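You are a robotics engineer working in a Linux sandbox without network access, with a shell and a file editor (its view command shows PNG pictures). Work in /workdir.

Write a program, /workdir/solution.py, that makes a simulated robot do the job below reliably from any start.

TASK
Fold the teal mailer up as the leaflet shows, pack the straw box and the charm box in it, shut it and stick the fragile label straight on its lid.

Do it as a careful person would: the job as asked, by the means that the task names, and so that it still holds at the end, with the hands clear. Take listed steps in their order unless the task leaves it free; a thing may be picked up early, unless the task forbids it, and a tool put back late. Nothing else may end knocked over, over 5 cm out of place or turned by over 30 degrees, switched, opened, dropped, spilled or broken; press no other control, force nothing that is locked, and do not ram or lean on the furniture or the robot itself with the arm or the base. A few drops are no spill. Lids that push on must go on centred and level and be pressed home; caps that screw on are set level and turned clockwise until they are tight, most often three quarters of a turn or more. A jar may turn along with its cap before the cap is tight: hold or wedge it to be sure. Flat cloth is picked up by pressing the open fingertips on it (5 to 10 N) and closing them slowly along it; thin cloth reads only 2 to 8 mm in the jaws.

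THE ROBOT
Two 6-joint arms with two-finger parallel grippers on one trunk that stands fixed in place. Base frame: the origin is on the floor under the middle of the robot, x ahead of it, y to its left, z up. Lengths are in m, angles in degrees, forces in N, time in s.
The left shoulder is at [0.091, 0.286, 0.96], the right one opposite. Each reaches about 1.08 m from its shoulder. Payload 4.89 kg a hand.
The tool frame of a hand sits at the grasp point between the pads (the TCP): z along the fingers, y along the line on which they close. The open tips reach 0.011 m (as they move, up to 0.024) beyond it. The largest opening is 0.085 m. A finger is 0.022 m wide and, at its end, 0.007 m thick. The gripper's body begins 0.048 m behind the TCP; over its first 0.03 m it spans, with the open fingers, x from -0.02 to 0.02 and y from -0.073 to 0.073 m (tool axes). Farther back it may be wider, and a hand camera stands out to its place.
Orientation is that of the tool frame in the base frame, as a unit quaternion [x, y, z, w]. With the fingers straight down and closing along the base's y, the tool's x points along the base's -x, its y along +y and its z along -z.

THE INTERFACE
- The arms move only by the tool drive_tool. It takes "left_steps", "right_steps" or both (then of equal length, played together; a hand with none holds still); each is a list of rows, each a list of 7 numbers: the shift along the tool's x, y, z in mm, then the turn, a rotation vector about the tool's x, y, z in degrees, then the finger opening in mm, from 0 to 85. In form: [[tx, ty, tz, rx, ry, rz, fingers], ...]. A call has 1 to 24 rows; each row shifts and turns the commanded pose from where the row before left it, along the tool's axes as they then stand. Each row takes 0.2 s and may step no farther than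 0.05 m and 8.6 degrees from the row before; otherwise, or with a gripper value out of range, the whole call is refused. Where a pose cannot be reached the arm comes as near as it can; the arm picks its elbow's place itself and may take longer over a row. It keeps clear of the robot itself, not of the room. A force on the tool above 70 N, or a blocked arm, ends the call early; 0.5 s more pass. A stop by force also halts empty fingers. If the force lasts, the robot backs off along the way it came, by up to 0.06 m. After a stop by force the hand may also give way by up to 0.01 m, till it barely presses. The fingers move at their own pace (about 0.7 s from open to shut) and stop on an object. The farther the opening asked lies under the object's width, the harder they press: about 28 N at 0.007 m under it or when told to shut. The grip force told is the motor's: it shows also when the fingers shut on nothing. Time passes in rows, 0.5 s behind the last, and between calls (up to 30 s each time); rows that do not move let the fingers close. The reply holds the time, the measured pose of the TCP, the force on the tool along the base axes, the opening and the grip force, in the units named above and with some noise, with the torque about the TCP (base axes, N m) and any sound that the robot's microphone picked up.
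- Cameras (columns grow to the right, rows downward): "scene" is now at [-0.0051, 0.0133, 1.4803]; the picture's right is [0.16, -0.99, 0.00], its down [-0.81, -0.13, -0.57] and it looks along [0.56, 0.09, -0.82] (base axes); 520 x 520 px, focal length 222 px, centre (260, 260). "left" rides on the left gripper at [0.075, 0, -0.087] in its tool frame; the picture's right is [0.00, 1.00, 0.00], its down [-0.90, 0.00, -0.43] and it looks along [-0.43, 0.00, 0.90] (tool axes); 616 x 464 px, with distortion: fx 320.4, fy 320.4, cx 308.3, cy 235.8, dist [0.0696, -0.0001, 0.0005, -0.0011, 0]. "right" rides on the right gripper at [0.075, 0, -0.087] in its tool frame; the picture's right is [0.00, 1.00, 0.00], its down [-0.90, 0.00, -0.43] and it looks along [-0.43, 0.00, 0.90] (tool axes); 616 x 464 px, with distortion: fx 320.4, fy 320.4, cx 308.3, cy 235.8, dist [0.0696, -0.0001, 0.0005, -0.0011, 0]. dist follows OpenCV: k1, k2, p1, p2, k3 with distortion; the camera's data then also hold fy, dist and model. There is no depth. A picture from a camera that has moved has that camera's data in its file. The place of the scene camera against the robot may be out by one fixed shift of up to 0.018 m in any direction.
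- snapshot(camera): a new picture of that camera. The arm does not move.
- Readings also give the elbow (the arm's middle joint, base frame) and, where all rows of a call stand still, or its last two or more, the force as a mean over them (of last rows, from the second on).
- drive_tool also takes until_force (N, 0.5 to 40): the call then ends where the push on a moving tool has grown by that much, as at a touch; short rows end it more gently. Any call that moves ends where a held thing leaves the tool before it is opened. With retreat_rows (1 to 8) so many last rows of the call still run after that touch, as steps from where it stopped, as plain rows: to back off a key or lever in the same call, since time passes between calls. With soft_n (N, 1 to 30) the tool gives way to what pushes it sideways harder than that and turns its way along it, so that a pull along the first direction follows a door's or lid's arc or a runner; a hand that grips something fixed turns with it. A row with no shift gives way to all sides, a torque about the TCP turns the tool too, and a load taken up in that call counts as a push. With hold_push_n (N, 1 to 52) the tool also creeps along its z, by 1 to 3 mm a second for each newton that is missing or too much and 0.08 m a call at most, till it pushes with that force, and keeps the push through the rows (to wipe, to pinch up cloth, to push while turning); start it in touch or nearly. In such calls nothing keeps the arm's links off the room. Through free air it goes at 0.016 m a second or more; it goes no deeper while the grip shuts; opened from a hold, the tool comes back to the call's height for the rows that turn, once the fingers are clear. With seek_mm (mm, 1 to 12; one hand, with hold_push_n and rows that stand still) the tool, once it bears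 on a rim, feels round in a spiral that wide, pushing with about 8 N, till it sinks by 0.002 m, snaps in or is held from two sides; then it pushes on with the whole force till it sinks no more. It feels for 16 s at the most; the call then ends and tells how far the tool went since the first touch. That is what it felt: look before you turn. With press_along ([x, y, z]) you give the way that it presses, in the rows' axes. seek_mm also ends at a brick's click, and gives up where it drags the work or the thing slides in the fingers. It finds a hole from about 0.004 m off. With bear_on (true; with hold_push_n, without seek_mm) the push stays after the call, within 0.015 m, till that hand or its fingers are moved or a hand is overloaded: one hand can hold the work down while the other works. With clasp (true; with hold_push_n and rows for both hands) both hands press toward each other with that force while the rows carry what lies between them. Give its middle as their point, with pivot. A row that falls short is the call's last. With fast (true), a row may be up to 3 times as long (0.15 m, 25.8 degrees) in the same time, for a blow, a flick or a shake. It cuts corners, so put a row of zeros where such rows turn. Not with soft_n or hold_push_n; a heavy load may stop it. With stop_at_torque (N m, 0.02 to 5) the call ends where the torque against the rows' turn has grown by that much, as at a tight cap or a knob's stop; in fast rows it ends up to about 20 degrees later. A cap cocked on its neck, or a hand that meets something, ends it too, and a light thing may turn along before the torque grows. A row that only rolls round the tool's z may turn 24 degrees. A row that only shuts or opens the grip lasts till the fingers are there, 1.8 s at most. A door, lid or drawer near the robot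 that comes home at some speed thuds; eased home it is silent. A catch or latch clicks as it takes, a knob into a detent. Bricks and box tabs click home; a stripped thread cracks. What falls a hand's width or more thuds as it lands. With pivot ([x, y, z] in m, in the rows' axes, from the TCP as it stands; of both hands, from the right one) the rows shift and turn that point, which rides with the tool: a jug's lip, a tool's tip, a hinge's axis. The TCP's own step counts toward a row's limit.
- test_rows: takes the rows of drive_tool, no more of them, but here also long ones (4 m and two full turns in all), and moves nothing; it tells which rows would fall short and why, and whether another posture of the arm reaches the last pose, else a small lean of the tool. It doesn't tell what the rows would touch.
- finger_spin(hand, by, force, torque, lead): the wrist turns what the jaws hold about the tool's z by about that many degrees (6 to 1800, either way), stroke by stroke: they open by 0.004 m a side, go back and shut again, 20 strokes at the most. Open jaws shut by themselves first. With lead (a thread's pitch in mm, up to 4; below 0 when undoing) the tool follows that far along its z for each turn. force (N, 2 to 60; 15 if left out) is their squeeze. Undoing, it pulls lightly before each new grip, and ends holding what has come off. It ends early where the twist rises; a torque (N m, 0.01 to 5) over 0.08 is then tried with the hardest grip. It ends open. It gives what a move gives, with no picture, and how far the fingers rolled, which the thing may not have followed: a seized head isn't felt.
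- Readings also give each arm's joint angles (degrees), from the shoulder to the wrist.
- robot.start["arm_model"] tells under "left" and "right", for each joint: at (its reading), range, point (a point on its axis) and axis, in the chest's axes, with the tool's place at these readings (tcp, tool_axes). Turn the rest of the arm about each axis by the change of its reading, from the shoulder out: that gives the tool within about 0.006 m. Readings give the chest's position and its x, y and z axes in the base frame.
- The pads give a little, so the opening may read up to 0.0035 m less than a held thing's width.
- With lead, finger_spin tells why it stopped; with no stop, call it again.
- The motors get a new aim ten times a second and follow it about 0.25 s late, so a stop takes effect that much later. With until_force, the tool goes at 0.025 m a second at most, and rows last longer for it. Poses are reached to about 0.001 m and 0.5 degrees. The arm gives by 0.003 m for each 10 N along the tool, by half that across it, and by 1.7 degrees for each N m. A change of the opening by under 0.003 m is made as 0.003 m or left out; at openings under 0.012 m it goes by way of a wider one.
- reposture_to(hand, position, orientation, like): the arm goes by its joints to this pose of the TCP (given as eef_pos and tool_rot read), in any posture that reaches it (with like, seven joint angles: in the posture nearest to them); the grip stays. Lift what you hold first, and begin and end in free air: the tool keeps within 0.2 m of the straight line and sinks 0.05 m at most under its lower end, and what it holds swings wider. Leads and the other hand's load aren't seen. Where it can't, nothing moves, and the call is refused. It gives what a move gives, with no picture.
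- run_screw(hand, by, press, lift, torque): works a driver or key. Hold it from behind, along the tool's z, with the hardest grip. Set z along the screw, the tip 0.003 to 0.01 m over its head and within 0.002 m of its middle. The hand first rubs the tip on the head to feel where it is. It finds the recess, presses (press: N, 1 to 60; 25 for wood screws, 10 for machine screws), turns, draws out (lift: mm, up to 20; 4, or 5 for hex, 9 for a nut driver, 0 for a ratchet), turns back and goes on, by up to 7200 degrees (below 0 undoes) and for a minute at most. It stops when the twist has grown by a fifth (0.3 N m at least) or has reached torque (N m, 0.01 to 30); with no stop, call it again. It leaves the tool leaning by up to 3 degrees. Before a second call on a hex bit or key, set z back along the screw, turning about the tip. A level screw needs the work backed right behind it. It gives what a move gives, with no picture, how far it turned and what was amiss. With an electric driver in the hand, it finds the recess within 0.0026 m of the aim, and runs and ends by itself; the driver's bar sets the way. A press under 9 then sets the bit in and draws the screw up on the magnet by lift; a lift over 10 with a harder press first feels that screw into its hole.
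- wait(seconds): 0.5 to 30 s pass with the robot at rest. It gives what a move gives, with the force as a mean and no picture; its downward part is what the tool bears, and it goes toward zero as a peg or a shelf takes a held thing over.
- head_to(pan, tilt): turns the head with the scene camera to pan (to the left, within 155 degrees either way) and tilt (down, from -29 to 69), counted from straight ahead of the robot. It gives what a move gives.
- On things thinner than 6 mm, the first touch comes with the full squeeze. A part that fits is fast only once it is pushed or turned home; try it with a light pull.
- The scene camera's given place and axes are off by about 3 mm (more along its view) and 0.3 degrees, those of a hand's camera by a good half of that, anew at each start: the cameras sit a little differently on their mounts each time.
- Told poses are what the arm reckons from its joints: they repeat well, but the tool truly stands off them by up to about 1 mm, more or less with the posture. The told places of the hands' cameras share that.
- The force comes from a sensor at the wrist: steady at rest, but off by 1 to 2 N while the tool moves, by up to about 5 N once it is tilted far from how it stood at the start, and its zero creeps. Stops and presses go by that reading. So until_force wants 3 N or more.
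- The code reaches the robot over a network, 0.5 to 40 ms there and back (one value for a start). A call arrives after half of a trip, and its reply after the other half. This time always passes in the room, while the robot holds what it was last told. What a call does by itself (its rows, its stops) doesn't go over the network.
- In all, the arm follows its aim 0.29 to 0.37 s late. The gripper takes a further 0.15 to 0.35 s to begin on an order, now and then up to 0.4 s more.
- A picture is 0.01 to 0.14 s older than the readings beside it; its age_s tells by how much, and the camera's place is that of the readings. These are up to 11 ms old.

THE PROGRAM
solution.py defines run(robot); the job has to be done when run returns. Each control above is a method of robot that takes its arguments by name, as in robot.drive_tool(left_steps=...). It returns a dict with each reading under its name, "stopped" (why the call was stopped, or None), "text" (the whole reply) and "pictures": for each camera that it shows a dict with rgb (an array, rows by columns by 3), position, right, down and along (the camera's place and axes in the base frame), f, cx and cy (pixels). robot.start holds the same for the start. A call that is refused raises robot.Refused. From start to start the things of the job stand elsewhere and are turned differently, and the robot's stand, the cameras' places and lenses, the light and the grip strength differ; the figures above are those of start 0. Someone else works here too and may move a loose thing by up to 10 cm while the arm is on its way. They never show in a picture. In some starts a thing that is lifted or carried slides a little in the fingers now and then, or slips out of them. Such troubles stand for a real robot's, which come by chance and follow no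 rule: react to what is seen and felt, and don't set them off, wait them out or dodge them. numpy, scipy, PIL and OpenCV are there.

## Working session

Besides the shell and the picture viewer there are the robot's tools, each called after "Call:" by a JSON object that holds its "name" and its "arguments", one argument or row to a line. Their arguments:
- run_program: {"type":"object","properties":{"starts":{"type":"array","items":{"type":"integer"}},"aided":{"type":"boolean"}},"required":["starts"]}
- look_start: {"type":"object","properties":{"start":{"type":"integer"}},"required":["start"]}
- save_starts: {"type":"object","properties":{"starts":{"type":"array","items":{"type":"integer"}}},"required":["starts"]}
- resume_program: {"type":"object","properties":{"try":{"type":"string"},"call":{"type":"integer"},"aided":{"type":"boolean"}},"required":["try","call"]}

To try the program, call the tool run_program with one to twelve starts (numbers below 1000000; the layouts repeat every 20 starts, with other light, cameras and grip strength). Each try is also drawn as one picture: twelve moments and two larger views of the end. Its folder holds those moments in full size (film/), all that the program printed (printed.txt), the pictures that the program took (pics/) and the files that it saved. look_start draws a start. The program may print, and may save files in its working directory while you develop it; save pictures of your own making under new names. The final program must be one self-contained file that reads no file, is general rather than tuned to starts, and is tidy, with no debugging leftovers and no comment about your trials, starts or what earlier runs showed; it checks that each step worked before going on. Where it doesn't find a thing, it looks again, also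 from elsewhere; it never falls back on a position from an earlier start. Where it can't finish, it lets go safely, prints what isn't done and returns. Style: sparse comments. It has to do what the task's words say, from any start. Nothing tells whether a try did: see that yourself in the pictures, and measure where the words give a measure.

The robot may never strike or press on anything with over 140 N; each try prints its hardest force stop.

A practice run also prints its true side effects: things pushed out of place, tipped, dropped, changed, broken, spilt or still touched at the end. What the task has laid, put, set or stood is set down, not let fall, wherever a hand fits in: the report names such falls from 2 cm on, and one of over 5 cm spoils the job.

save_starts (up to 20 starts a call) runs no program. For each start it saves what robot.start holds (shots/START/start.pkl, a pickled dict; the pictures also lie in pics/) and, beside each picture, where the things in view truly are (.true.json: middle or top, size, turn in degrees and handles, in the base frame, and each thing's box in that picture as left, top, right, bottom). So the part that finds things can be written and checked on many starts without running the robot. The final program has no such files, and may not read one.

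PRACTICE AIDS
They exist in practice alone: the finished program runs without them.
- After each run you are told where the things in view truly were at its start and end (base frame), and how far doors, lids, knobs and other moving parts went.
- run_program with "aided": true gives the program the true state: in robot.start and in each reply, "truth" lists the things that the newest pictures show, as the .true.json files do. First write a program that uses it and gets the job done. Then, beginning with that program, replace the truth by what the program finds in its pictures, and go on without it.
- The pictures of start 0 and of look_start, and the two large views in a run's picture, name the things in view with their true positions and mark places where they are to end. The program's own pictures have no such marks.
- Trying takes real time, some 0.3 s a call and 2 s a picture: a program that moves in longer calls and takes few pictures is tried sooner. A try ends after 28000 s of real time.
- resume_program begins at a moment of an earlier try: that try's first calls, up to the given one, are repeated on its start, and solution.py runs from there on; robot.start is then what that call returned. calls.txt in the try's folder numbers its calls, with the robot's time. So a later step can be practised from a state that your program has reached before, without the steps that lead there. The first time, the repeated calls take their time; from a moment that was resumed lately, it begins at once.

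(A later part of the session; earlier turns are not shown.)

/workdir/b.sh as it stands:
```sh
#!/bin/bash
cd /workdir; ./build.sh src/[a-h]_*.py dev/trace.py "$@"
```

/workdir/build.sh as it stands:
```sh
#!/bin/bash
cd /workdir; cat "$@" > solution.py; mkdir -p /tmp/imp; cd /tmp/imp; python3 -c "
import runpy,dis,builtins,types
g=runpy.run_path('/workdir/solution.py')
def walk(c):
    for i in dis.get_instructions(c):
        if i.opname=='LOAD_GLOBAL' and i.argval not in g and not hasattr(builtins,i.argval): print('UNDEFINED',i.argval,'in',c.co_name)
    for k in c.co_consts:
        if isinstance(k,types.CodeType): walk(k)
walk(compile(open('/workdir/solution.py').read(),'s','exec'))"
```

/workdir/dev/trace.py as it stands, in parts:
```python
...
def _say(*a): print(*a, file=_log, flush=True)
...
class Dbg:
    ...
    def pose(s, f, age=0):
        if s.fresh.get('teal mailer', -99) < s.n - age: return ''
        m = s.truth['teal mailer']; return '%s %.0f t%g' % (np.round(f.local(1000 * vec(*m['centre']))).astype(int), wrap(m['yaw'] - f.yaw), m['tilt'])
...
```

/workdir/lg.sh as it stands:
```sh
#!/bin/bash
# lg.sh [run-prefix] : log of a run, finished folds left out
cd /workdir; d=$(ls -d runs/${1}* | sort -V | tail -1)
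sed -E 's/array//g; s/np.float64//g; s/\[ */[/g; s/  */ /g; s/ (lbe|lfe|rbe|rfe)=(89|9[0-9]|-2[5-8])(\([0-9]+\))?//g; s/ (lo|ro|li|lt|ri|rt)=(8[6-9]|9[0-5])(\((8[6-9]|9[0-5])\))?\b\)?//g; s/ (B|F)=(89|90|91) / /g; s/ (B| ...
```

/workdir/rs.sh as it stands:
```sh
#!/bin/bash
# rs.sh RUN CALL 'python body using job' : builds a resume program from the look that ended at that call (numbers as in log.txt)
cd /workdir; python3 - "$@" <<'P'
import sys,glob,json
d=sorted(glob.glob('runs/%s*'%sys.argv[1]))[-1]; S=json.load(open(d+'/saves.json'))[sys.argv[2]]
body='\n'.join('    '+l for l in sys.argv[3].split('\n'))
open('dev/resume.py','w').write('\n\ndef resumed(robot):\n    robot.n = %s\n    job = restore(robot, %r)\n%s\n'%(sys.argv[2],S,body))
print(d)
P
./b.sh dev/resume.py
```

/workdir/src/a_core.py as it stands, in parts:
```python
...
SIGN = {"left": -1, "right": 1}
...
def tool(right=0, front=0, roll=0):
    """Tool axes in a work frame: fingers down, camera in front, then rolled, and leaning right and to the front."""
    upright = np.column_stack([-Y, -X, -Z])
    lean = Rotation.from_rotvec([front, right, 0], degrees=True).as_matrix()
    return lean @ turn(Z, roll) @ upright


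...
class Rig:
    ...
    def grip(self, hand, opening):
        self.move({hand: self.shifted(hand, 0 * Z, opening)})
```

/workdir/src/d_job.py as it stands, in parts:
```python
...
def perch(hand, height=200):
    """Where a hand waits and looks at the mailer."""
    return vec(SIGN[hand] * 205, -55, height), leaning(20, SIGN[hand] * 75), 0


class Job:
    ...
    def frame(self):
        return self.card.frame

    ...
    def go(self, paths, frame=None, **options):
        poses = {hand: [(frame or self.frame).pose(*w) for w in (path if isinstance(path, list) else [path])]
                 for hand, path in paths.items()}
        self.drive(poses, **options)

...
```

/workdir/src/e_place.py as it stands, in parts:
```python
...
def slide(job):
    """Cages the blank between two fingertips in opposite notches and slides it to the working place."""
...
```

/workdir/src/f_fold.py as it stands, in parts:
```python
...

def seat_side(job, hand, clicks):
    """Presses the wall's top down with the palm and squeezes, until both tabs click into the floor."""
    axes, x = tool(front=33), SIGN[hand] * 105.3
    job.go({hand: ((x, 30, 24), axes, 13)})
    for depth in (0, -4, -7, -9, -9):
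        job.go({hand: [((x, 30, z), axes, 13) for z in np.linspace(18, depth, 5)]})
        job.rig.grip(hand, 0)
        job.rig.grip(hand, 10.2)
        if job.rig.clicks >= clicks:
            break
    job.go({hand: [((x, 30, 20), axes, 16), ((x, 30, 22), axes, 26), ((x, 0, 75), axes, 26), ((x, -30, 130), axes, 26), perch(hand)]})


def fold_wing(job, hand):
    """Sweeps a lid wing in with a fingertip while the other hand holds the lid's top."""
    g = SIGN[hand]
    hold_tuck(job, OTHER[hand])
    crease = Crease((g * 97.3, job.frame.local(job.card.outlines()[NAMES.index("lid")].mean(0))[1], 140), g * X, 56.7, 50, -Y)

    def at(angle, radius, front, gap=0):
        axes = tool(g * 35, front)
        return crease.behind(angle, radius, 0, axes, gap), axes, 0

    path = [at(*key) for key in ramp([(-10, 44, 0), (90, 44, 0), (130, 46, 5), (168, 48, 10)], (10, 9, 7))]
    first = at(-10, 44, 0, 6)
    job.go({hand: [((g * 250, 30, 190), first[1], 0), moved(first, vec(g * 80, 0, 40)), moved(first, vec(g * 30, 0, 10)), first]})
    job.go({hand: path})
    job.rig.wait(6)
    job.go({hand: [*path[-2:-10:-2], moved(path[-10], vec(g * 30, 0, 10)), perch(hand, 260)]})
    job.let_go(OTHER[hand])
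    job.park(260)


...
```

```bash
cd /workdir && ./lg.sh 071_start38 | sed -n '/fold_ear/,$p' | grep -vE "fold_ear|wait|park|pinch" | cut -c1-190; for s in 20 31; do echo; ./lg.sh 071_start$s | grep -E "TROUBLE|>>|STOPPED|seat_side" | cut -c1-170; done; ls runs/071_start38/film
```

```text
#114 LOOK fold_to:1359 moved [-0.6 0. ] -0.1 err [0 0 1] sup ['212/221', '0/7', '119/124'] 1.3s | B=92(90) F=93(91)
#121 LOOK fold_to:1359 moved [0.4 0.7] -0.2 err [-1 0 2] sup ['221/227', '0/7', '117/118'] 1.3s | B=85 F=92(91)
#122 let_go:678 | l[-44 -68 152][0 0 -2] w36 r[205 0 200][0 1 0] w0 | [-1 -1 1] B=84 F=81
#126 LOOK hold_front:943 moved [-0.1 -1.4] 0.3 err [0 0 1] sup ['291/298', '119/120', '115/118'] 0.8s | B=85 F=83(81)
#130 hold_front:950 | l[-205 -53 201][0 0 -1] w0 r[46 -67 36][-1 0 8] w3 | [-1 -1 1] B=84
#137 LOOK fold_to:1359 moved [0.1 -1.7] 0.2 err [-1 1 2] sup ['209/214', '124/125', '25/27'] 1.3s | B=85 F=92
#144 LOOK fold_to:1359 moved [-0.3 0. ] 0.0 err [-1 1 1] sup ['213/218', '120/122', '25/26'] 1.9s | B=83 F=92
#145 pry:1032 | l[-261 -54 4][0 0 0] w0 r[46 -65 35][-2 1 5] w3 | [-1 1 1] B=83
#146 pry:1034 | l[-261 -53 -1][0 0 0] w0 r[46 -65 35][-1 1 5] w3 | [-1 1 2] B=83
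#147 pry:1037 | l[-252 -53 -1][-13 0 2] w0 r[49 -65 35][8 1 6] w3 | [2 0 1] B=83
#148 pry:1043 | l[-252 -53 -1][-14 -1 3] w0 r[49 -65 35][9 0 5] w3 | [3 0 1] B=83
#149 pry:1044 | l[-224 -53 51][-9 -1 9] w0 r[50 -66 35][11 1 4] w3 | [3 0 2] B=83 li=46 lt=10
#151 pry:1046 | l[-204 -55 201][0 0 -1] w0 r[46 -66 35][-2 2 4] w3 | [-1 0 2] B=82
#154 LOOK fold_to:1359 moved [-0.2 -0.3] 0.0 err [-1 0 2] sup ['218/222', '110/113', '15/17'] 1.2s | B=83 li=27(49) lt=0(8)
#155 roll_side:1076 | l[-249 -42 36][0 0 -1] w0 r[45 -66 35][0 0 6] w3 | [-1 0 2] B=82 li=24
#156 roll_side:1077 | l[-235 -43 6][-1 0 -2] w0 r[46 -66 35][-1 1 5] w3 | [-1 0 2] B=82 li=25
#157 roll_side:1080 | l[-79 -5 108][-1 0 0] w0 r[46 -65 35][0 1 4] w3 | [0 1 2] li=43 lo=84 lt=10
#158 roll_side:1080 | l[-102 -5 86][-1 1 -2] w0 r[46 -66 35][-1 1 5] w3 | [0 1 2] li=27 lt=4
#159 roll_side:1081 | l[-111 -6 74][-1 0 0] w31 r[46 -65 35][2 1 6] w3 | [0 1 1] li=32 lt=5
#160 roll_side:1084 | l[-100 -5 64][-2 0 4] w28 r[46 -65 35][1 1 5] w3 | [0 1 1] B=82 lfe=101 li=49 lt=30
#161 roll_side:1084 | l[-99 -5 57][1 -1 4] w22 r[46 -65 35][0 1 5] w3 | [0 1 1] B=82 li=55 lt=65
#162 roll_side:1084 | l[-92 -6 46][0 1 1] w40 r[46 -65 35][0 2 5] w3 | [0 1 1] B=82 li=48 lt=67
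#163 roll_side:1084 | l[-85 -5 33][0 0 1] w54 r[46 -65 35][0 0 6] w3 | [0 1 1] B=82 li=50 lt=70
#164 roll_side:1084 | l[-97 -5 25][-3 0 0] w27 r[46 -65 35][3 1 5] w3 | [0 0 1] B=83 lt=70
#165 roll_side:1085 | l[-98 -6 24][-3 1 0] w28 r[46 -65 35][2 0 6] w3 | [0 1 2] B=83 lt=70
#166 roll_side:1086 | l[-105 -6 26][-3 0 2] w15 r[45 -65 35][0 0 6] w3 | [-1 1 1] B=84 li=110 lt=65
#167 roll_side:1087 | l[-106 -5 26][-4 0 1] w9 r[46 -65 35][1 1 6] w3 | [0 1 1] B=84 li=119 lt=60
#168 roll_side:1090 | l[-105 -5 26][2 -1 -2] w13 r[45 -65 35][-1 1 5] w3 | [-1 1 1] B=84 li=114 lt=61
#169 seat_side:1096 | l[-105 30 24][0 1 -1] w13 r[45 -65 35][-1 0 7] w3 | [-1 1 1] B=83 li=113 lt=62
#170 seat_side:1098 | l[-104 29 14][-3 -2 31] w14 r[45 -65 35][-1 2 4] w3 | [-1 1 1] B=84 li=106 lt=70
#171 seat_side:1099 | l[-106 29 13][-7 -2 29] w10 r[45 -66 35][-1 1 5] w3 | [-1 0 1] B=84 li=110 lt=70
#172 seat_side:1100 | l[-106 29 14][0 1 2] w10 r[45 -65 35][2 0 6] w3 | [-1 1 1] B=84 li=110 lt=69
#173 seat_side:1098 | l[-104 29 13][-4 -4 36] w14 r[45 -66 35][0 2 3] w3 | [-1 1 1] B=84 li=105 lt=71
#174 seat_side:1099 | l[-106 29 13][-4 -3 35] w11 r[45 -65 35][-1 2 4] w3 | [-1 0 1] B=84 li=110 lt=69
#175 seat_side:1100 | l[-105 28 14][1 0 2] w11 r[45 -65 35][0 0 5] w3 | [-1 0 1] B=84 li=110 lt=69
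#176 seat_side:1098 | l[-104 29 13][-2 -3 42] w14 r[45 -65 35][0 2 3] w3 | [-1 0 1] B=84 li=105 lt=71
#177 seat_side:1099 | l[-105 29 13][-6 -4 43] w12 r[45 -65 35][-1 3 2] w3 | [-1 0 1] B=84 li=109 lt=70
#178 seat_side:1100 | l[-106 29 14][0 1 2] w10 r[46 -65 35][0 1 5] w3 | [0 1 1] B=84 li=109 lt=70
#179 seat_side:1098 | l[-104 28 13][-2 -7 46] w14 r[46 -65 34][0 2 5] w3 | [-1 0 1] B=84 li=104 lt=71
#180 seat_side:1099 | l[-105 28 12][-4 -5 45] w12 r[45 -66 34][0 2 2] w3 | [-1 0 1] B=84 li=108 lt=70
#181 seat_side:1100 | l[-105 28 14][0 1 1] w11 r[46 -65 34][1 1 5] w3 | [0 1 1] B=84 li=110 lt=69
#182 seat_side:1098 | l[-103 28 13][-5 -7 47] w14 r[45 -65 34][1 3 2] w3 | [-1 0 1] B=84 li=105 lt=71
#183 seat_side:1099 | l[-105 28 13][-4 -5 47] w11 r[45 -66 34][0 1 5] w3 | [-1 0 1] B=84 li=109 lt=70
#184 seat_side:1100 | l[-105 28 13][0 1 2] w10 r[46 -65 34][2 1 5] w3 | [0 1 1] B=84 li=109 lt=70
#185 seat_side:1103 | l[-204 -56 199][0 0 -1] w0 r[46 -65 35][-1 1 6] w3 | [-2 1 3] 1 t1 B=83 li=65
#185 TROUBLE Failed('the left side is not locked (its tabs did not click)') ['fold_sides']
#186 withdraw:690 | l[-221 -60 246][0 0 -1] w0 r[46 -65 35][-1 1 6] w3 | [-2 1 3] 1 t1 B=83 li=65
#187 withdraw:691 | l[-221 -60 246][1 0 -1] w0 r[46 -65 35][-1 2 6] w3 | [-2 1 3] 1 t1 B=83 li=65
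#188 withdraw:685 | l[-221 -60 246][1 0 -1] w0 r[46 -65 151][-1 1 -1] w36 | [-1 0 1] B=82 F=82 li=65
#189 withdraw:691 | l[-221 -60 246][0 0 -1] w0 r[46 -66 200][0 1 -1] w36 | [-1 0 1] B=82 F=82 li=65 lt=40
#190 withdraw:693 | l[-205 -54 201][0 0 -1] w0 r[46 -66 200][-1 1 -1] w36 | [-1 0 1] F=82 li=65 lo=51 lt=40
#191 withdraw:693 | l[-205 -54 201][0 0 -1] w0 r[205 -55 200][0 1 0] w0 | [-1 0 1] li=65 lo=51 lt=40
mounts [([-6.5, 4.2, -3.4, -0. , -0.1, 0. ]), ([0.4, -0.5, -0.6, -0. , 0.1, -0.1]), ([-0.7, 0.4, -0.3, 0. , 0.1, 0.1])]

#155 seat_side:1096 | l[-105 30 25][1 0 3] w13 r[43 -67 35][-2 1 5] w3 | [0 -1 1] B=83 li=114 lt=61
#156 seat_side:1098 | l[-105 29 14][1 -2 33] w13 r[43 -68 35][-2 2 5] w3 | [-1 -2 1] B=84 li=107 lt=70
#157 seat_side:1099 | l[-106 29 13][-2 -5 31] w9 r[43 -68 35][0 2 3] w3 | [0 -2 2] B=84 li=110 lt=70
#158 seat_side:1100 | l[-106 29 14][0 0 5] w10 r[43 -68 35][1 0 4] w3 | [0 -2 2] B=84 li=110 lt=70
#159 seat_side:1098 | l[-105 29 13][-2 -3 41] w13 r[42 -68 34][-3 2 3] w3 | [-1 -2 1] B=84 li=106 lt=70
#160 seat_side:1099 | l[-106 29 13][-3 -1 42] w9 r[42 -68 34][-2 1 4] w3 | [0 -2 1] B=84 li=110 lt=71
#161 seat_side:1100 | l[-106 29 14][0 1 5] w10 r[43 -68 34][1 1 3] w3 | [0 -2 1] B=84 li=109 lt=71
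#162 seat_side:1098 | l[-105 28 13][0 -3 47] w12 r[43 -68 34][0 4 1] w3 | [0 -2 1] B=84 li=109 lt=70
#163 seat_side:1099 | l[-106 28 13][-3 -4 46] w9 r[43 -68 35][1 2 3] w3 | [0 -2 2] B=84 li=109 lt=71
#164 seat_side:1100 | l[-106 28 14][0 1 5] w10 r[43 -68 34][1 0 4] w3 | [0 -2 2] B=84 li=108 lt=71
#165 seat_side:1098 | l[-105 28 13][-3 -3 52] w14 r[43 -68 34][-1 4 1] w3 | [0 -2 2] B=84 li=106 lt=70
#166 seat_side:1099 | l[-106 28 13][-3 -4 49] w9 r[43 -68 35][-1 2 3] w3 | [0 -2 2] B=84 li=109 lt=72
#167 seat_side:1100 | l[-106 28 13][-1 1 5] w10 r[43 -68 34][1 0 5] w3 | [0 -2 1] B=84 li=108 lt=72
 >> 168 heard: click, click
#168 seat_side:1098 | l[-105 29 11][0 -4 48] w13 r[43 -68 34][-1 3 1] w3 | [0 -2 2] B=88
#169 seat_side:1099 | l[-106 29 11][-1 -4 45] w10 r[43 -68 35][-1 2 2] w3 | [0 -2 2] B=88
#170 seat_side:1100 | l[-106 30 12][1 0 3] w10 r[43 -68 35][1 1 3] w3 | [0 -2 1] B=88
#171 seat_side:1103 | l[-205 -54 200][0 1 1] w0 r[43 -68 34][0 1 3] w3 | [0 -2 2]
#205 seat_side:1096 | l[-106 -1 36][0 2 5] w10 r[104 29 23][1 0 -1] w14 | [0 0 1] ri=109 rt=70
#206 seat_side:1098 | l[-106 -1 36][0 1 5] w10 r[103 28 13][4 -4 27] w14 | [0 -1 1] ri=108 rt=70
#207 seat_side:1099 | l[-106 -1 36][0 2 4] w10 r[104 29 13][4 -5 27] w9 | [0 -1 1] ri=109 rt=71
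#208 seat_side:1100 | l[-106 -1 36][0 0 5] w10 r[104 29 13][0 1 0] w10 | [0 -2 2] ri=100 rt=79
 >> 209 heard: click, click
#209 seat_side:1098 | l[-106 -1 36][0 1 6] w10 r[102 29 11][1 -4 31] w13 | [0 -2 1]
#210 seat_side:1099 | l[-106 -1 36][0 2 6] w10 r[104 29 11][6 -4 30] w9 | [0 -2 1]
#211 seat_side:1100 | l[-106 -1 36][0 -1 6] w10 r[104 28 11][0 1 1] w10 | [0 -2 2]
#212 seat_side:1103 | l[-106 -1 35][0 0 9] w10 r[204 -55 200][1 1 1] w0 | [0 -2 1]
#224 carry:1246 STOPPED | l[0 -7 11][0 0 0] w45 r[205 -54 200][1 0 1] w0 | [0 -1 1]
#245 carry:1246 STOPPED | l[0 -17 11][0 0 1] w69 r[206 -54 200][1 0 1] w0 | [1 -2 1] 1 t0

#156 seat_side:1096 | l[-104 29 24][-1 -1 -1] w13 r[44 -66 35][0 0 9] w3 | [0 1 2] 1 t0 B=86 li=110 lt=69
#157 seat_side:1098 | l[-104 28 14][-3 -3 34] w13 r[45 -66 35][0 0 6] w3 | [0 1 1] 1 t0 B=86 li=109 lt=70
#158 seat_side:1099 | l[-105 28 14][-5 -4 32] w9 r[44 -66 35][0 0 7] w3 | [0 0 1] B=86 li=108 lt=72
#159 seat_side:1100 | l[-105 28 13][-1 -1 1] w10 r[44 -66 35][2 -1 8] w3 | [0 0 1] 1 t0 B=86 li=100 lt=80
 >> 160 heard: click, click
#160 seat_side:1098 | l[-103 28 12][0 -3 36] w13 r[44 -66 35][-1 1 5] w3 | [0 0 1] 1 t0 B=88
#161 seat_side:1099 | l[-105 28 11][-5 -2 34] w9 r[44 -66 35][2 -1 7] w3 | [0 0 1] B=88
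#162 seat_side:1100 | l[-105 27 12][0 0 2] w10 r[44 -66 35][1 -2 8] w3 | [0 0 1] B=88
#163 seat_side:1103 | l[-205 -55 200][1 -1 -1] w0 r[45 -66 35][-2 0 7] w3 | [0 0 2] 1 t0 B=88
 >> 192 stopped in row 6 (right hand): the held thing left the tool; the commanded pose is now the measured one
#198 seat_side:1096 | l[-106 0 37][1 -1 6] w10 r[105 30 24][1 -1 0] w13 | [0 1 2] B=88 ri=101 rt=78
 >> 199 heard: click, click
#199 seat_side:1098 | l[-106 0 37][1 0 6] w10 r[105 29 11][0 -2 32] w13 | [0 1 1]
#200 seat_side:1099 | l[-106 0 36][1 0 8] w10 r[104 29 11][0 -1 27] w9 | [0 1 1]
#201 seat_side:1100 | l[-105 0 36][1 0 4] w10 r[104 28 11][1 -1 3] w10 | [0 0 1]
#202 seat_side:1103 | l[-106 0 36][0 -2 6] w10 r[205 -55 200][1 0 0] w0 | [-1 1 2]
#214 carry:1246 STOPPED | l[0 -6 11][1 0 0] w45 r[207 -56 200][0 0 0] w0 | [1 0 1]
#243 carry:1246 STOPPED | l[1 -17 11][0 0 0] w69 r[209 -66 200][1 0 0] w0 | [3 -1 1]
00_0s.png
01_21s.png
02_42s.png
03_73s.png
04_98s.png
05_123s.png
06_154s.png
07_197s.png
08_227s.png
09_277s.png
10_315s.png
11_390s.png
```

```bash
cd /workdir && cat > /tmp/body.py <<'P'
robot.n = 169
hand = "left"; axes, x = tool(front=33), -105.3
job.rig.aim[hand] = job.frame.pose((x, 30, 24), axes, 13)
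for opening in OPENINGS:
    job.rig.grip(hand, 13)
    job.rig.grip(hand, opening)
    _say("opening", opening, "%.1f" % job.rig.opening(hand), job.rig.reply["left_gripper_force"])
    for z in (12, 8, 4, 0):
        job.go({hand: [((x, 30, z), axes, opening)] * 2})
    _say("opening", opening, "%.1f" % job.rig.opening(hand), job.rig.reply["left_gripper_force"])
    if job.rig.clicks: break
    job.go({hand: [((x, 30, z), axes, opening) for z in (8, 14)]})
    job.go({hand: [((x, 30, 18), axes, 13)]})
P
./rs.sh 071_start38 154 "OPENINGS = (10.4, 9.8, 9.2, 8.6, 8)
$(cat /tmp/body.py)"
```

```text
runs/071_start38
```

Call:
{"name": "resume_program", "arguments": {
  "try": "071_start38",
  "call": 169,
  "aided": true
}}

```text
start 38: the program ran to its end; ended at 367 s after 15 calls; force stops 0; side effects: order box front is still touched; order box left side is still touched; order box left roll is still touched; order box left inner is still touched; picture: runs/072_start38/film.png
truly, at the start (base frame, m): teal mailer middle [0.67, -0.127, 0.741], turned -109.0 degrees; straw box middle [0.665, 0.253, 0.749], turned -73.0 degrees; teal mailer inside top [0.673, -0.128, 0.743], turned -109.0 degrees; charm box middle [0.771, 0.263, 0.75], turned -84.0 degrees; fragile label middle [0.726, -0.495, 0.815], turned -64.0 degrees; teal mailer right inner wall middle [0.6, -0.327, 0.741], turned to 0.0 degrees (shut 90.0, open 0.0); teal mailer right wall top middle [0.612, -0.294, 0.741], turned to 0.0 degrees (shut 90.0, open 0.0); teal mailer right outer wall middle [0.624, -0.26, 0.741], turned to 0.0 degrees (shut 90.0, open 0.0); teal mailer right front ear middle [0.533, -0.223, 0.741], turned to -0.0 degrees (shut 90.0, open 0.0);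 teal mailer right back ear middle [0.718, -0.286, 0.741], turned to 0.0 degrees (shut 90.0, open 0.0); label feeder middle [0.76, -0.478, 0.777], turned -64.0 degrees; teal mailer left front ear middle [0.621, 0.033, 0.741], turned to -0.0 degrees (shut 90.0, open 0.0); teal mailer front wall middle [0.576, -0.095, 0.741], turned to 0.0 degrees (shut 90.0, open 0.0); teal mailer right lid wing middle [0.817, -0.306, 0.741], turned to 0.0 degrees (shut 90.0, open 0.0); teal mailer back wall middle [0.763, -0.159, 0.741], turned to -0.0 degrees (shut 90.0, open 0.0); teal mailer left inner wall middle [0.739, 0.074, 0.741], turned to 0.0 degrees (shut 90.0, open 0.0)
truly, at the end (base frame, m): teal mailer middle [0.62, -0.107, 0.741], turned -97.0 degrees; straw box middle [0.665, 0.253, 0.749], turned -73.0 degrees; teal mailer inside top [0.624, -0.107, 0.743], turned -97.0 degrees; charm box middle [0.771, 0.263, 0.75], turned -84.0 degrees; fragile label middle [0.726, -0.495, 0.815], turned -64.0 degrees; teal mailer left inner wall middle [0.633, -0.006, 0.775], turned to 99.0 degrees (shut 90.0, open 0.0); teal mailer left outer wall middle [0.634, 0.001, 0.774], turned to 89.9 degrees (shut 90.0, open 0.0); teal mailer left back ear middle [0.672, -0.007, 0.775], turned to 89.6 degrees (shut 90.0, open 0.0); teal mailer left wall top middle [0.633, -0.003, 0.807], turned to 81.3 degrees (shut 90.0, open 0.0); teal mailer left front ear middle [0.597, 0.002, 0.772], turned to 89.6 degrees (shut 90.0, open 0.0); teal mailer right front ear middle [0.572, -0.203, 0.772], turned to 95.7 degrees (shut 90.0, open 0.0); teal mailer front wall middle [0.555, -0.099, 0.774], turned to 90.9 degrees (shut 90.0, open 0.0); teal mailer right back ear middle [0.647, -0.213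, 0.775], turned to 95.8 degrees (shut 90.0, open 0.0); teal mailer left lid wing middle [0.71, 0.005, 0.872], turned to 0.8 degrees (shut 90.0, open 0.0); teal mailer back wall middle [0.689, -0.115, 0.774], turned to 85.5 degrees (shut 90.0, open 0.0); teal mailer right outer wall middle [0.603, -0.247, 0.742], turned to 0.4 degrees (shut 90.0, open 0.0)
truly, parts that move: teal mailer right inner wall turns from 90 (shut) to 0 (open) degrees: 0 at the start, 0 to 0.3 on the way, 0.2 at the end; teal mailer right wall top turns from 90 (shut) to 0 (open) degrees: 0 at the start, -0.3 to 0 on the way, -0.2 at the end; teal mailer right outer wall turns from 90 (shut) to 0 (open) degrees: 0 at the start, 0 to 2.3 on the way, 0.4 at the end; teal mailer right front ear turns from 90 (shut) to 0 (open) degrees: -0 at the start, -8 to 164.5 on the way, 95.7 at the end; teal mailer right back ear turns from 90 (shut) to 0 (open) degrees: 0 at the start, -54.4 to 165 on the way, 95.8 at the end; teal mailer left front ear turns from 90 (shut) to 0 (open) degrees: -0 at the start, -8 to 162.3 on the way, 89.6 at the end; teal mailer front wall turns from 90 (shut) to 0 (open) degrees: 0 at the start, 0 to 138.8 on the way, 90.9 at the end; teal mailer right lid wing turns from 90 (shut) to 0 (open) degrees: 0 at the start, 0 to 0.1 on the way, 0.1 at the end
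```

```bash
cd /workdir && cut -c1-200 $(ls -d runs/* | sort -V | tail -1)/log.txt | sed -E 's/  +/ /g; s/ (rfe|rbe)=[0-9]+//g; s/r\[[^|]*\|//'
```

```text
#170 resumed:1558 | l[-105 29 24][ 0 1 -1] w13  [-1 1 1] -0 t0 B=83 F=91 lbe=90 lfe=90 li=113 lo=90 lt=62
#171 resumed:1559 | l[-105 30 24][-2 1 1] w11  [0 1 1] -0 t0 B=83 F=91 lbe=90 lfe=90 li=115 lo=90 lt=63
opening 10.4 11.2 2.6
 >> 172 stopped in row 2 (left hand): the held thing left the tool; the commanded pose is now the measured one
#173 resumed:1562 | l[-105 29 15][-2 0 6] w11  [0 1 1] -0 t0 B=84 F=91 lbe=90 lfe=90 li=111 lo=90 lt=67
#173 resumed:1562 | l[-105 29 15][-2 0 6] w11  [0 1 1] -0 t0 B=84 F=91 lbe=90 lfe=90 li=111 lo=90 lt=67
#174 resumed:1562 | l[-105 30 14][-2 -3 14] w11  [0 2 1] -0 t0 B=84 F=91 lbe=90 lfe=90 li=110 lo=90 lt=68
#175 resumed:1562 | l[-105 30 14][-2 0 21] w11  [0 2 1] -0 t0 B=84 F=91 lbe=90 lfe=90 li=109 lo=90 lt=69
#176 resumed:1562 | l[-105 30 14][-4 -5 29] w11  [0 2 1] -0 t0 B=84 F=91 lbe=90 lfe=90 li=109 lo=90 lt=70
opening 10.4 10.8 1.8
#177 resumed:1565 | l[-105 30 14][-1 0 2] w11  [-1 2 2] -0 t0 B=84 F=91 lbe=90 lfe=90 li=109 lo=90 lt=69
#178 resumed:1566 | l[-105 30 19][ 1 0 -1] w14  [-2 2 2] -0 t0 B=84 F=91 lbe=90 lfe=90 li=110 lo=90 lt=65
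#179 resumed:1558 | l[-105 30 19][ 1 1 -1] w14  [-2 2 2] -0 t0 B=84 F=91 lbe=90 lfe=90 li=110 lo=90 lt=65
#180 resumed:1559 | l[-106 31 19][-3 3 -1] w9  [0 2 2] -0 t0 B=84 F=91 lbe=90 lfe=90 li=115 lo=90 lt=65
opening 9.8 9.2 4.1
#181 resumed:1562 | l[-106 31 16][-2 1 4] w10  [0 2 1] -0 t0 B=84 F=91 lbe=90 lfe=90 li=115 lo=90 lt=65
#182 resumed:1562 | l[-106 31 15][-3 -1 11] w10  [0 2 1] -0 t0 B=84 F=91 lbe=90 lfe=90 li=110 lo=90 lt=70
#183 resumed:1562 | l[-106 31 14][-3 -2 18] w10  [0 2 1] -0 t0 B=84 F=91 lbe=90 lfe=90 li=106 lo=90 lt=74
 >> 184 heard: click, click
#184 resumed:1562 | l[-106 31 13][-5 -3 24] w10  [0 2 1] -0 t0 B=86 F=91 lbe=90 lfe=90 li=99 lo=90 lt=81
opening 9.8 9.6 5.4
mounts [array([-6.5, 4.2, -3.4, -0. , -0.1, 0. ]), array([ 0.4, -0.5, -0.6, -0. , 0.1, -0.1]), array([-0.7, 0.4, -0.3, 0. , 0.1, 0.1])]
```

```bash
cd /workdir && sed -i 's/for z in (12, 8, 4, 0):/for z in (12, 6, 0, -5):/' /tmp/body.py && ./rs.sh 071_start38 154 "OPENINGS = (7.5, 8.2, 8.8, 9.3)
$(cat /tmp/body.py)"
```

```text
runs/071_start38
```

Call:
{"name": "resume_program", "arguments": {
  "try": "071_start38",
  "call": 169,
  "aided": true
}}

```text
start 38: the program ran to its end; ended at 364 s after 14 calls; force stops 0; side effects: order box front is still touched; order box left side is still touched; order box left roll is still touched; order box left inner is still touched; picture: runs/073_start38/film.png
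truly, at the start (base frame, m): teal mailer middle [0.67, -0.127, 0.741], turned -109.0 degrees; straw box middle [0.665, 0.253, 0.749], turned -73.0 degrees; teal mailer inside top [0.673, -0.128, 0.743], turned -109.0 degrees; charm box middle [0.771, 0.263, 0.75], turned -84.0 degrees; fragile label middle [0.726, -0.495, 0.815], turned -64.0 degrees; teal mailer right inner wall middle [0.6, -0.327, 0.741], turned to 0.0 degrees (shut 90.0, open 0.0); teal mailer right wall top middle [0.612, -0.294, 0.741], turned to 0.0 degrees (shut 90.0, open 0.0); teal mailer right outer wall middle [0.624, -0.26, 0.741], turned to 0.0 degrees (shut 90.0, open 0.0); teal mailer right front ear middle [0.533, -0.223, 0.741], turned to -0.0 degrees (shut 90.0, open 0.0); teal mailer right back ear middle [0.718, -0.286, 0.741], turned to 0.0 degrees (shut 90.0, open 0.0); label feeder middle [0.76, -0.478, 0.777], turned -64.0 degrees; teal mailer left front ear middle [0.621, 0.033, 0.741], turned to -0.0 degrees (shut 90.0, open 0.0); teal mailer front wall middle [0.576, -0.095, 0.741], turned to 0.0 degrees (shut 90.0, open 0.0); teal mailer right lid wing middle [0.817, -0.306, 0.741], turned to 0.0 degrees (shut 90.0, open 0.0); teal mailer back wall middle [0.763, -0.159, 0.741], turned to -0.0 degrees (shut 90.0, open 0.0); teal mailer left inner wall middle [0.739, 0.074, 0.741], turned to 0.0 degrees (shut 90.0, open 0.0)
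truly, at the end (base frame, m): teal mailer middle [0.618, -0.107, 0.741], turned -97.0 degrees; teal mailer inside top [0.622, -0.107, 0.743], turned -97.0 degrees; fragile label middle [0.726, -0.495, 0.815], turned -64.0 degrees; teal mailer left inner wall middle [0.631, -0.006, 0.775], turned to 91.4 degrees (shut 90.0, open 0.0); teal mailer left outer wall middle [0.632, 0.001, 0.774], turned to 89.9 degrees (shut 90.0, open 0.0); teal mailer left back ear middle [0.669, -0.007, 0.774], turned to 89.6 degrees (shut 90.0, open 0.0); teal mailer left wall top middle [0.631, -0.003, 0.807], turned to 89.0 degrees (shut 90.0, open 0.0); teal mailer left front ear middle [0.596, 0.002, 0.772], turned to 89.6 degrees (shut 90.0, open 0.0); teal mailer right front ear middle [0.57, -0.204, 0.772], turned to 95.7 degrees (shut 90.0, open 0.0); teal mailer front wall middle [0.553, -0.099, 0.774], turned to 90.9 degrees (shut 90.0, open 0.0); teal mailer left lid wing middle [0.703, 0.005, 0.873], turned to 0.8 degrees (shut 90.0, open 0.0); teal mailer right back ear middle [0.644, -0.213, 0.774], turned to 95.8 degrees (shut 90.0, open 0.0); teal mailer back wall middle [0.686, -0.115, 0.774], turned to 88.0 degrees (shut 90.0, open 0.0); teal mailer right outer wall middle [0.601, -0.247, 0.742], turned to 0.4 degrees (shut 90.0, open 0.0); teal mailer right wall top middle [0.597, -0.282, 0.742], turned to -0.2 degrees (shut 90.0, open 0.0); teal mailer lid middle [0.688, -0.115, 0.871], turned to 0.6 degrees (shut 90.0, open 0.0)
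truly, parts that move: teal mailer right inner wall turns from 90 (shut) to 0 (open) degrees: 0 at the start, 0 to 0 on the way, 0 at the end; teal mailer right wall top turns from 90 (shut) to 0 (open) degrees: 0 at the start, -0.2 to 0 on the way, -0.2 at the end; teal mailer right outer wall turns from 90 (shut) to 0 (open) degrees: 0 at the start, 0 to 0.4 on the way, 0.4 at the end; teal mailer right front ear turns from 90 (shut) to 0 (open) degrees: -0 at the start, -0 to 95.7 on the way, 95.7 at the end; teal mailer right back ear turns from 90 (shut) to 0 (open) degrees: 0 at the start, 0 to 95.9 on the way, 95.8 at the end; teal mailer left front ear turns from 90 (shut) to 0 (open) degrees: -0 at the start, -0 to 89.9 on the way, 89.6 at the end; teal mailer front wall turns from 90 (shut) to 0 (open) degrees: 0 at the start, 0 to 91.1 on the way, 90.9 at the end; teal mailer right lid wing turns from 90 (shut) to 0 (open) degrees: 0 at the start, 0 to 0 on the way, 0 at the end
```

```bash
cd /workdir && cut -c1-200 $(ls -d runs/* | sort -V | tail -1)/log.txt | sed -E 's/  +/ /g; s/ (rfe|rbe|lbe|lfe|F)=[0-9]+//g; s/r\[[^|]*\|//'
```

```text
#170 resumed:1558 | l[-105 29 24][ 0 0 -1] w13  [-1 1 1] -0 t0 B=83 li=113 lo=90 lt=62
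#171 resumed:1559 | l[-106 30 24][-3 2 0] w9  [0 1 1] -0 t0 B=83 li=117 lo=90 lt=63
opening 7.5 9.2 15.9
#172 resumed:1562 | l[-106 30 21][-5 0 17] w9  [0 1 1] -0 t0 B=83 li=116 lo=90 lt=63
#173 resumed:1562 | l[-106 30 16][-5 0 20] w9  [0 1 1] -0 t0 B=83 li=115 lo=90 lt=65
#174 resumed:1562 | l[-106 30 15][-6 -2 29] w9  [0 1 1] -0 t0 B=84 li=112 lo=90 lt=68
#175 resumed:1562 | l[-105 31 14][-6 -3 37] w10  [0 1 1] -0 t0 B=84 li=104 lo=90 lt=76
opening 7.5 9.6 16.4
#176 resumed:1565 | l[-106 30 14][-2 3 0] w10  [0 1 1] -0 t0 B=84 li=102 lo=90 lt=79
#177 resumed:1566 | l[-104 30 17][ 0 1 -1] w14  [-1 0 1] -0 t0 B=84 li=104 lo=90 lt=75
#178 resumed:1558 | l[-104 30 17][ 0 0 -1] w14  [-1 0 2] -0 t0 B=84 li=104 lo=90 lt=75
#179 resumed:1559 | l[-105 30 17][-3 2 -1] w9  [0 1 2] -0 t0 B=84 li=106 lo=90 lt=74
opening 8.2 9.2 6.8
#180 resumed:1562 | l[-105 31 16][-3 2 6] w9  [0 1 1] -0 t0 B=84 li=106 lo=90 lt=74
#181 resumed:1562 | l[-105 30 14][-4 1 15] w10  [0 1 1] -0 t0 B=84 li=101 lo=90 lt=79
 >> 182 heard: click, click
#182 resumed:1562 | l[-105 30 13][-5 0 26] w10  [0 1 1] -0 t0 B=88 li=97 lo=90 lt=84
#183 resumed:1562 | l[-105 30 12][-5 -1 34] w10  [0 0 1] -0 t0 B=88 li=91 lo=90 lt=89
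opening 8.2 9.6 7.0
mounts [array([-6.5, 4.2, -3.4, -0. , -0.1, 0. ]), array([ 0.4, -0.5, -0.6, -0. , 0.1, -0.1]), array([-0.7, 0.4, -0.3, 0. , 0.1, 0.1])]
```

```bash
cd /workdir && python3 - <<'P'
p='src/f_fold.py'; s=open(p).read()
old=s[s.index("def seat_side("):s.index("def fold_wing(")]
new='''def seat_side(job, hand, clicks):
    """Presses the wall's top down with the palm till both tabs click; the jaws only guide, as a firm grip would not slide."""
    axes, x = tool(front=33), SIGN[hand] * 105.3
    for opening, depth in ((8.8, -6), (8.2, -8), (9.4, -8), (7.6, -11), (8.8, -11)):
        job.go({hand: ((x, 30, 21), axes, 13)})
        job.rig.grip(hand, opening)
        job.go({hand: [((x, 30, z), axes, opening) for z in (*np.linspace(17, depth, 8), depth, depth, 4, 11)]})
        if job.rig.clicks >= clicks:
            break
    job.go({hand: [((x, 30, 14), axes, 16), ((x, 30, 22), axes, 26), ((x, 0, 75), axes, 26), ((x, -30, 130), axes, 26), perch(hand)]})


'''
s=s.replace(old,new); open(p,'w').write(s)
P
./b.sh
cat > sm.sh <<'P'
#!/bin/bash
# sm.sh RUN : one summary per start of a run
cd /workdir; for d in $(ls -d runs/${1}_* | sort -V); do echo "== $d $(cat $d/printed.txt | head -3)"; ./lg.sh ${d#runs/} | grep -E "TROUBLE|>>|STOPPED" | grep -vE "carry.*STOPPED|click, click|changed by" | cut -c1-170; python3 - $d <<'Q'
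import sys,re,collections
L=open(sys.argv[1]+'/log.txt').read().split('\n')
looks=[l for l in L if ' LOOK ' in l]
f=0
for l in L:
    for m in re.finditer(r'\]\[ *(-?\d+) +(-?\d+) +(-?\d+)\]',l):
        v=sum(int(x)**2 for x in m.groups())**.5
        if v>f: f,w=v,l.split()[1]
print('   looks',len(looks),'seats',sum('seat_side' in l for l in L),'max force %.0f'%f,w,'last',L[-3][:40] if len(L)>3 else '')
Q
done
P
chmod +x sm.sh
```

```text
(no output)
```

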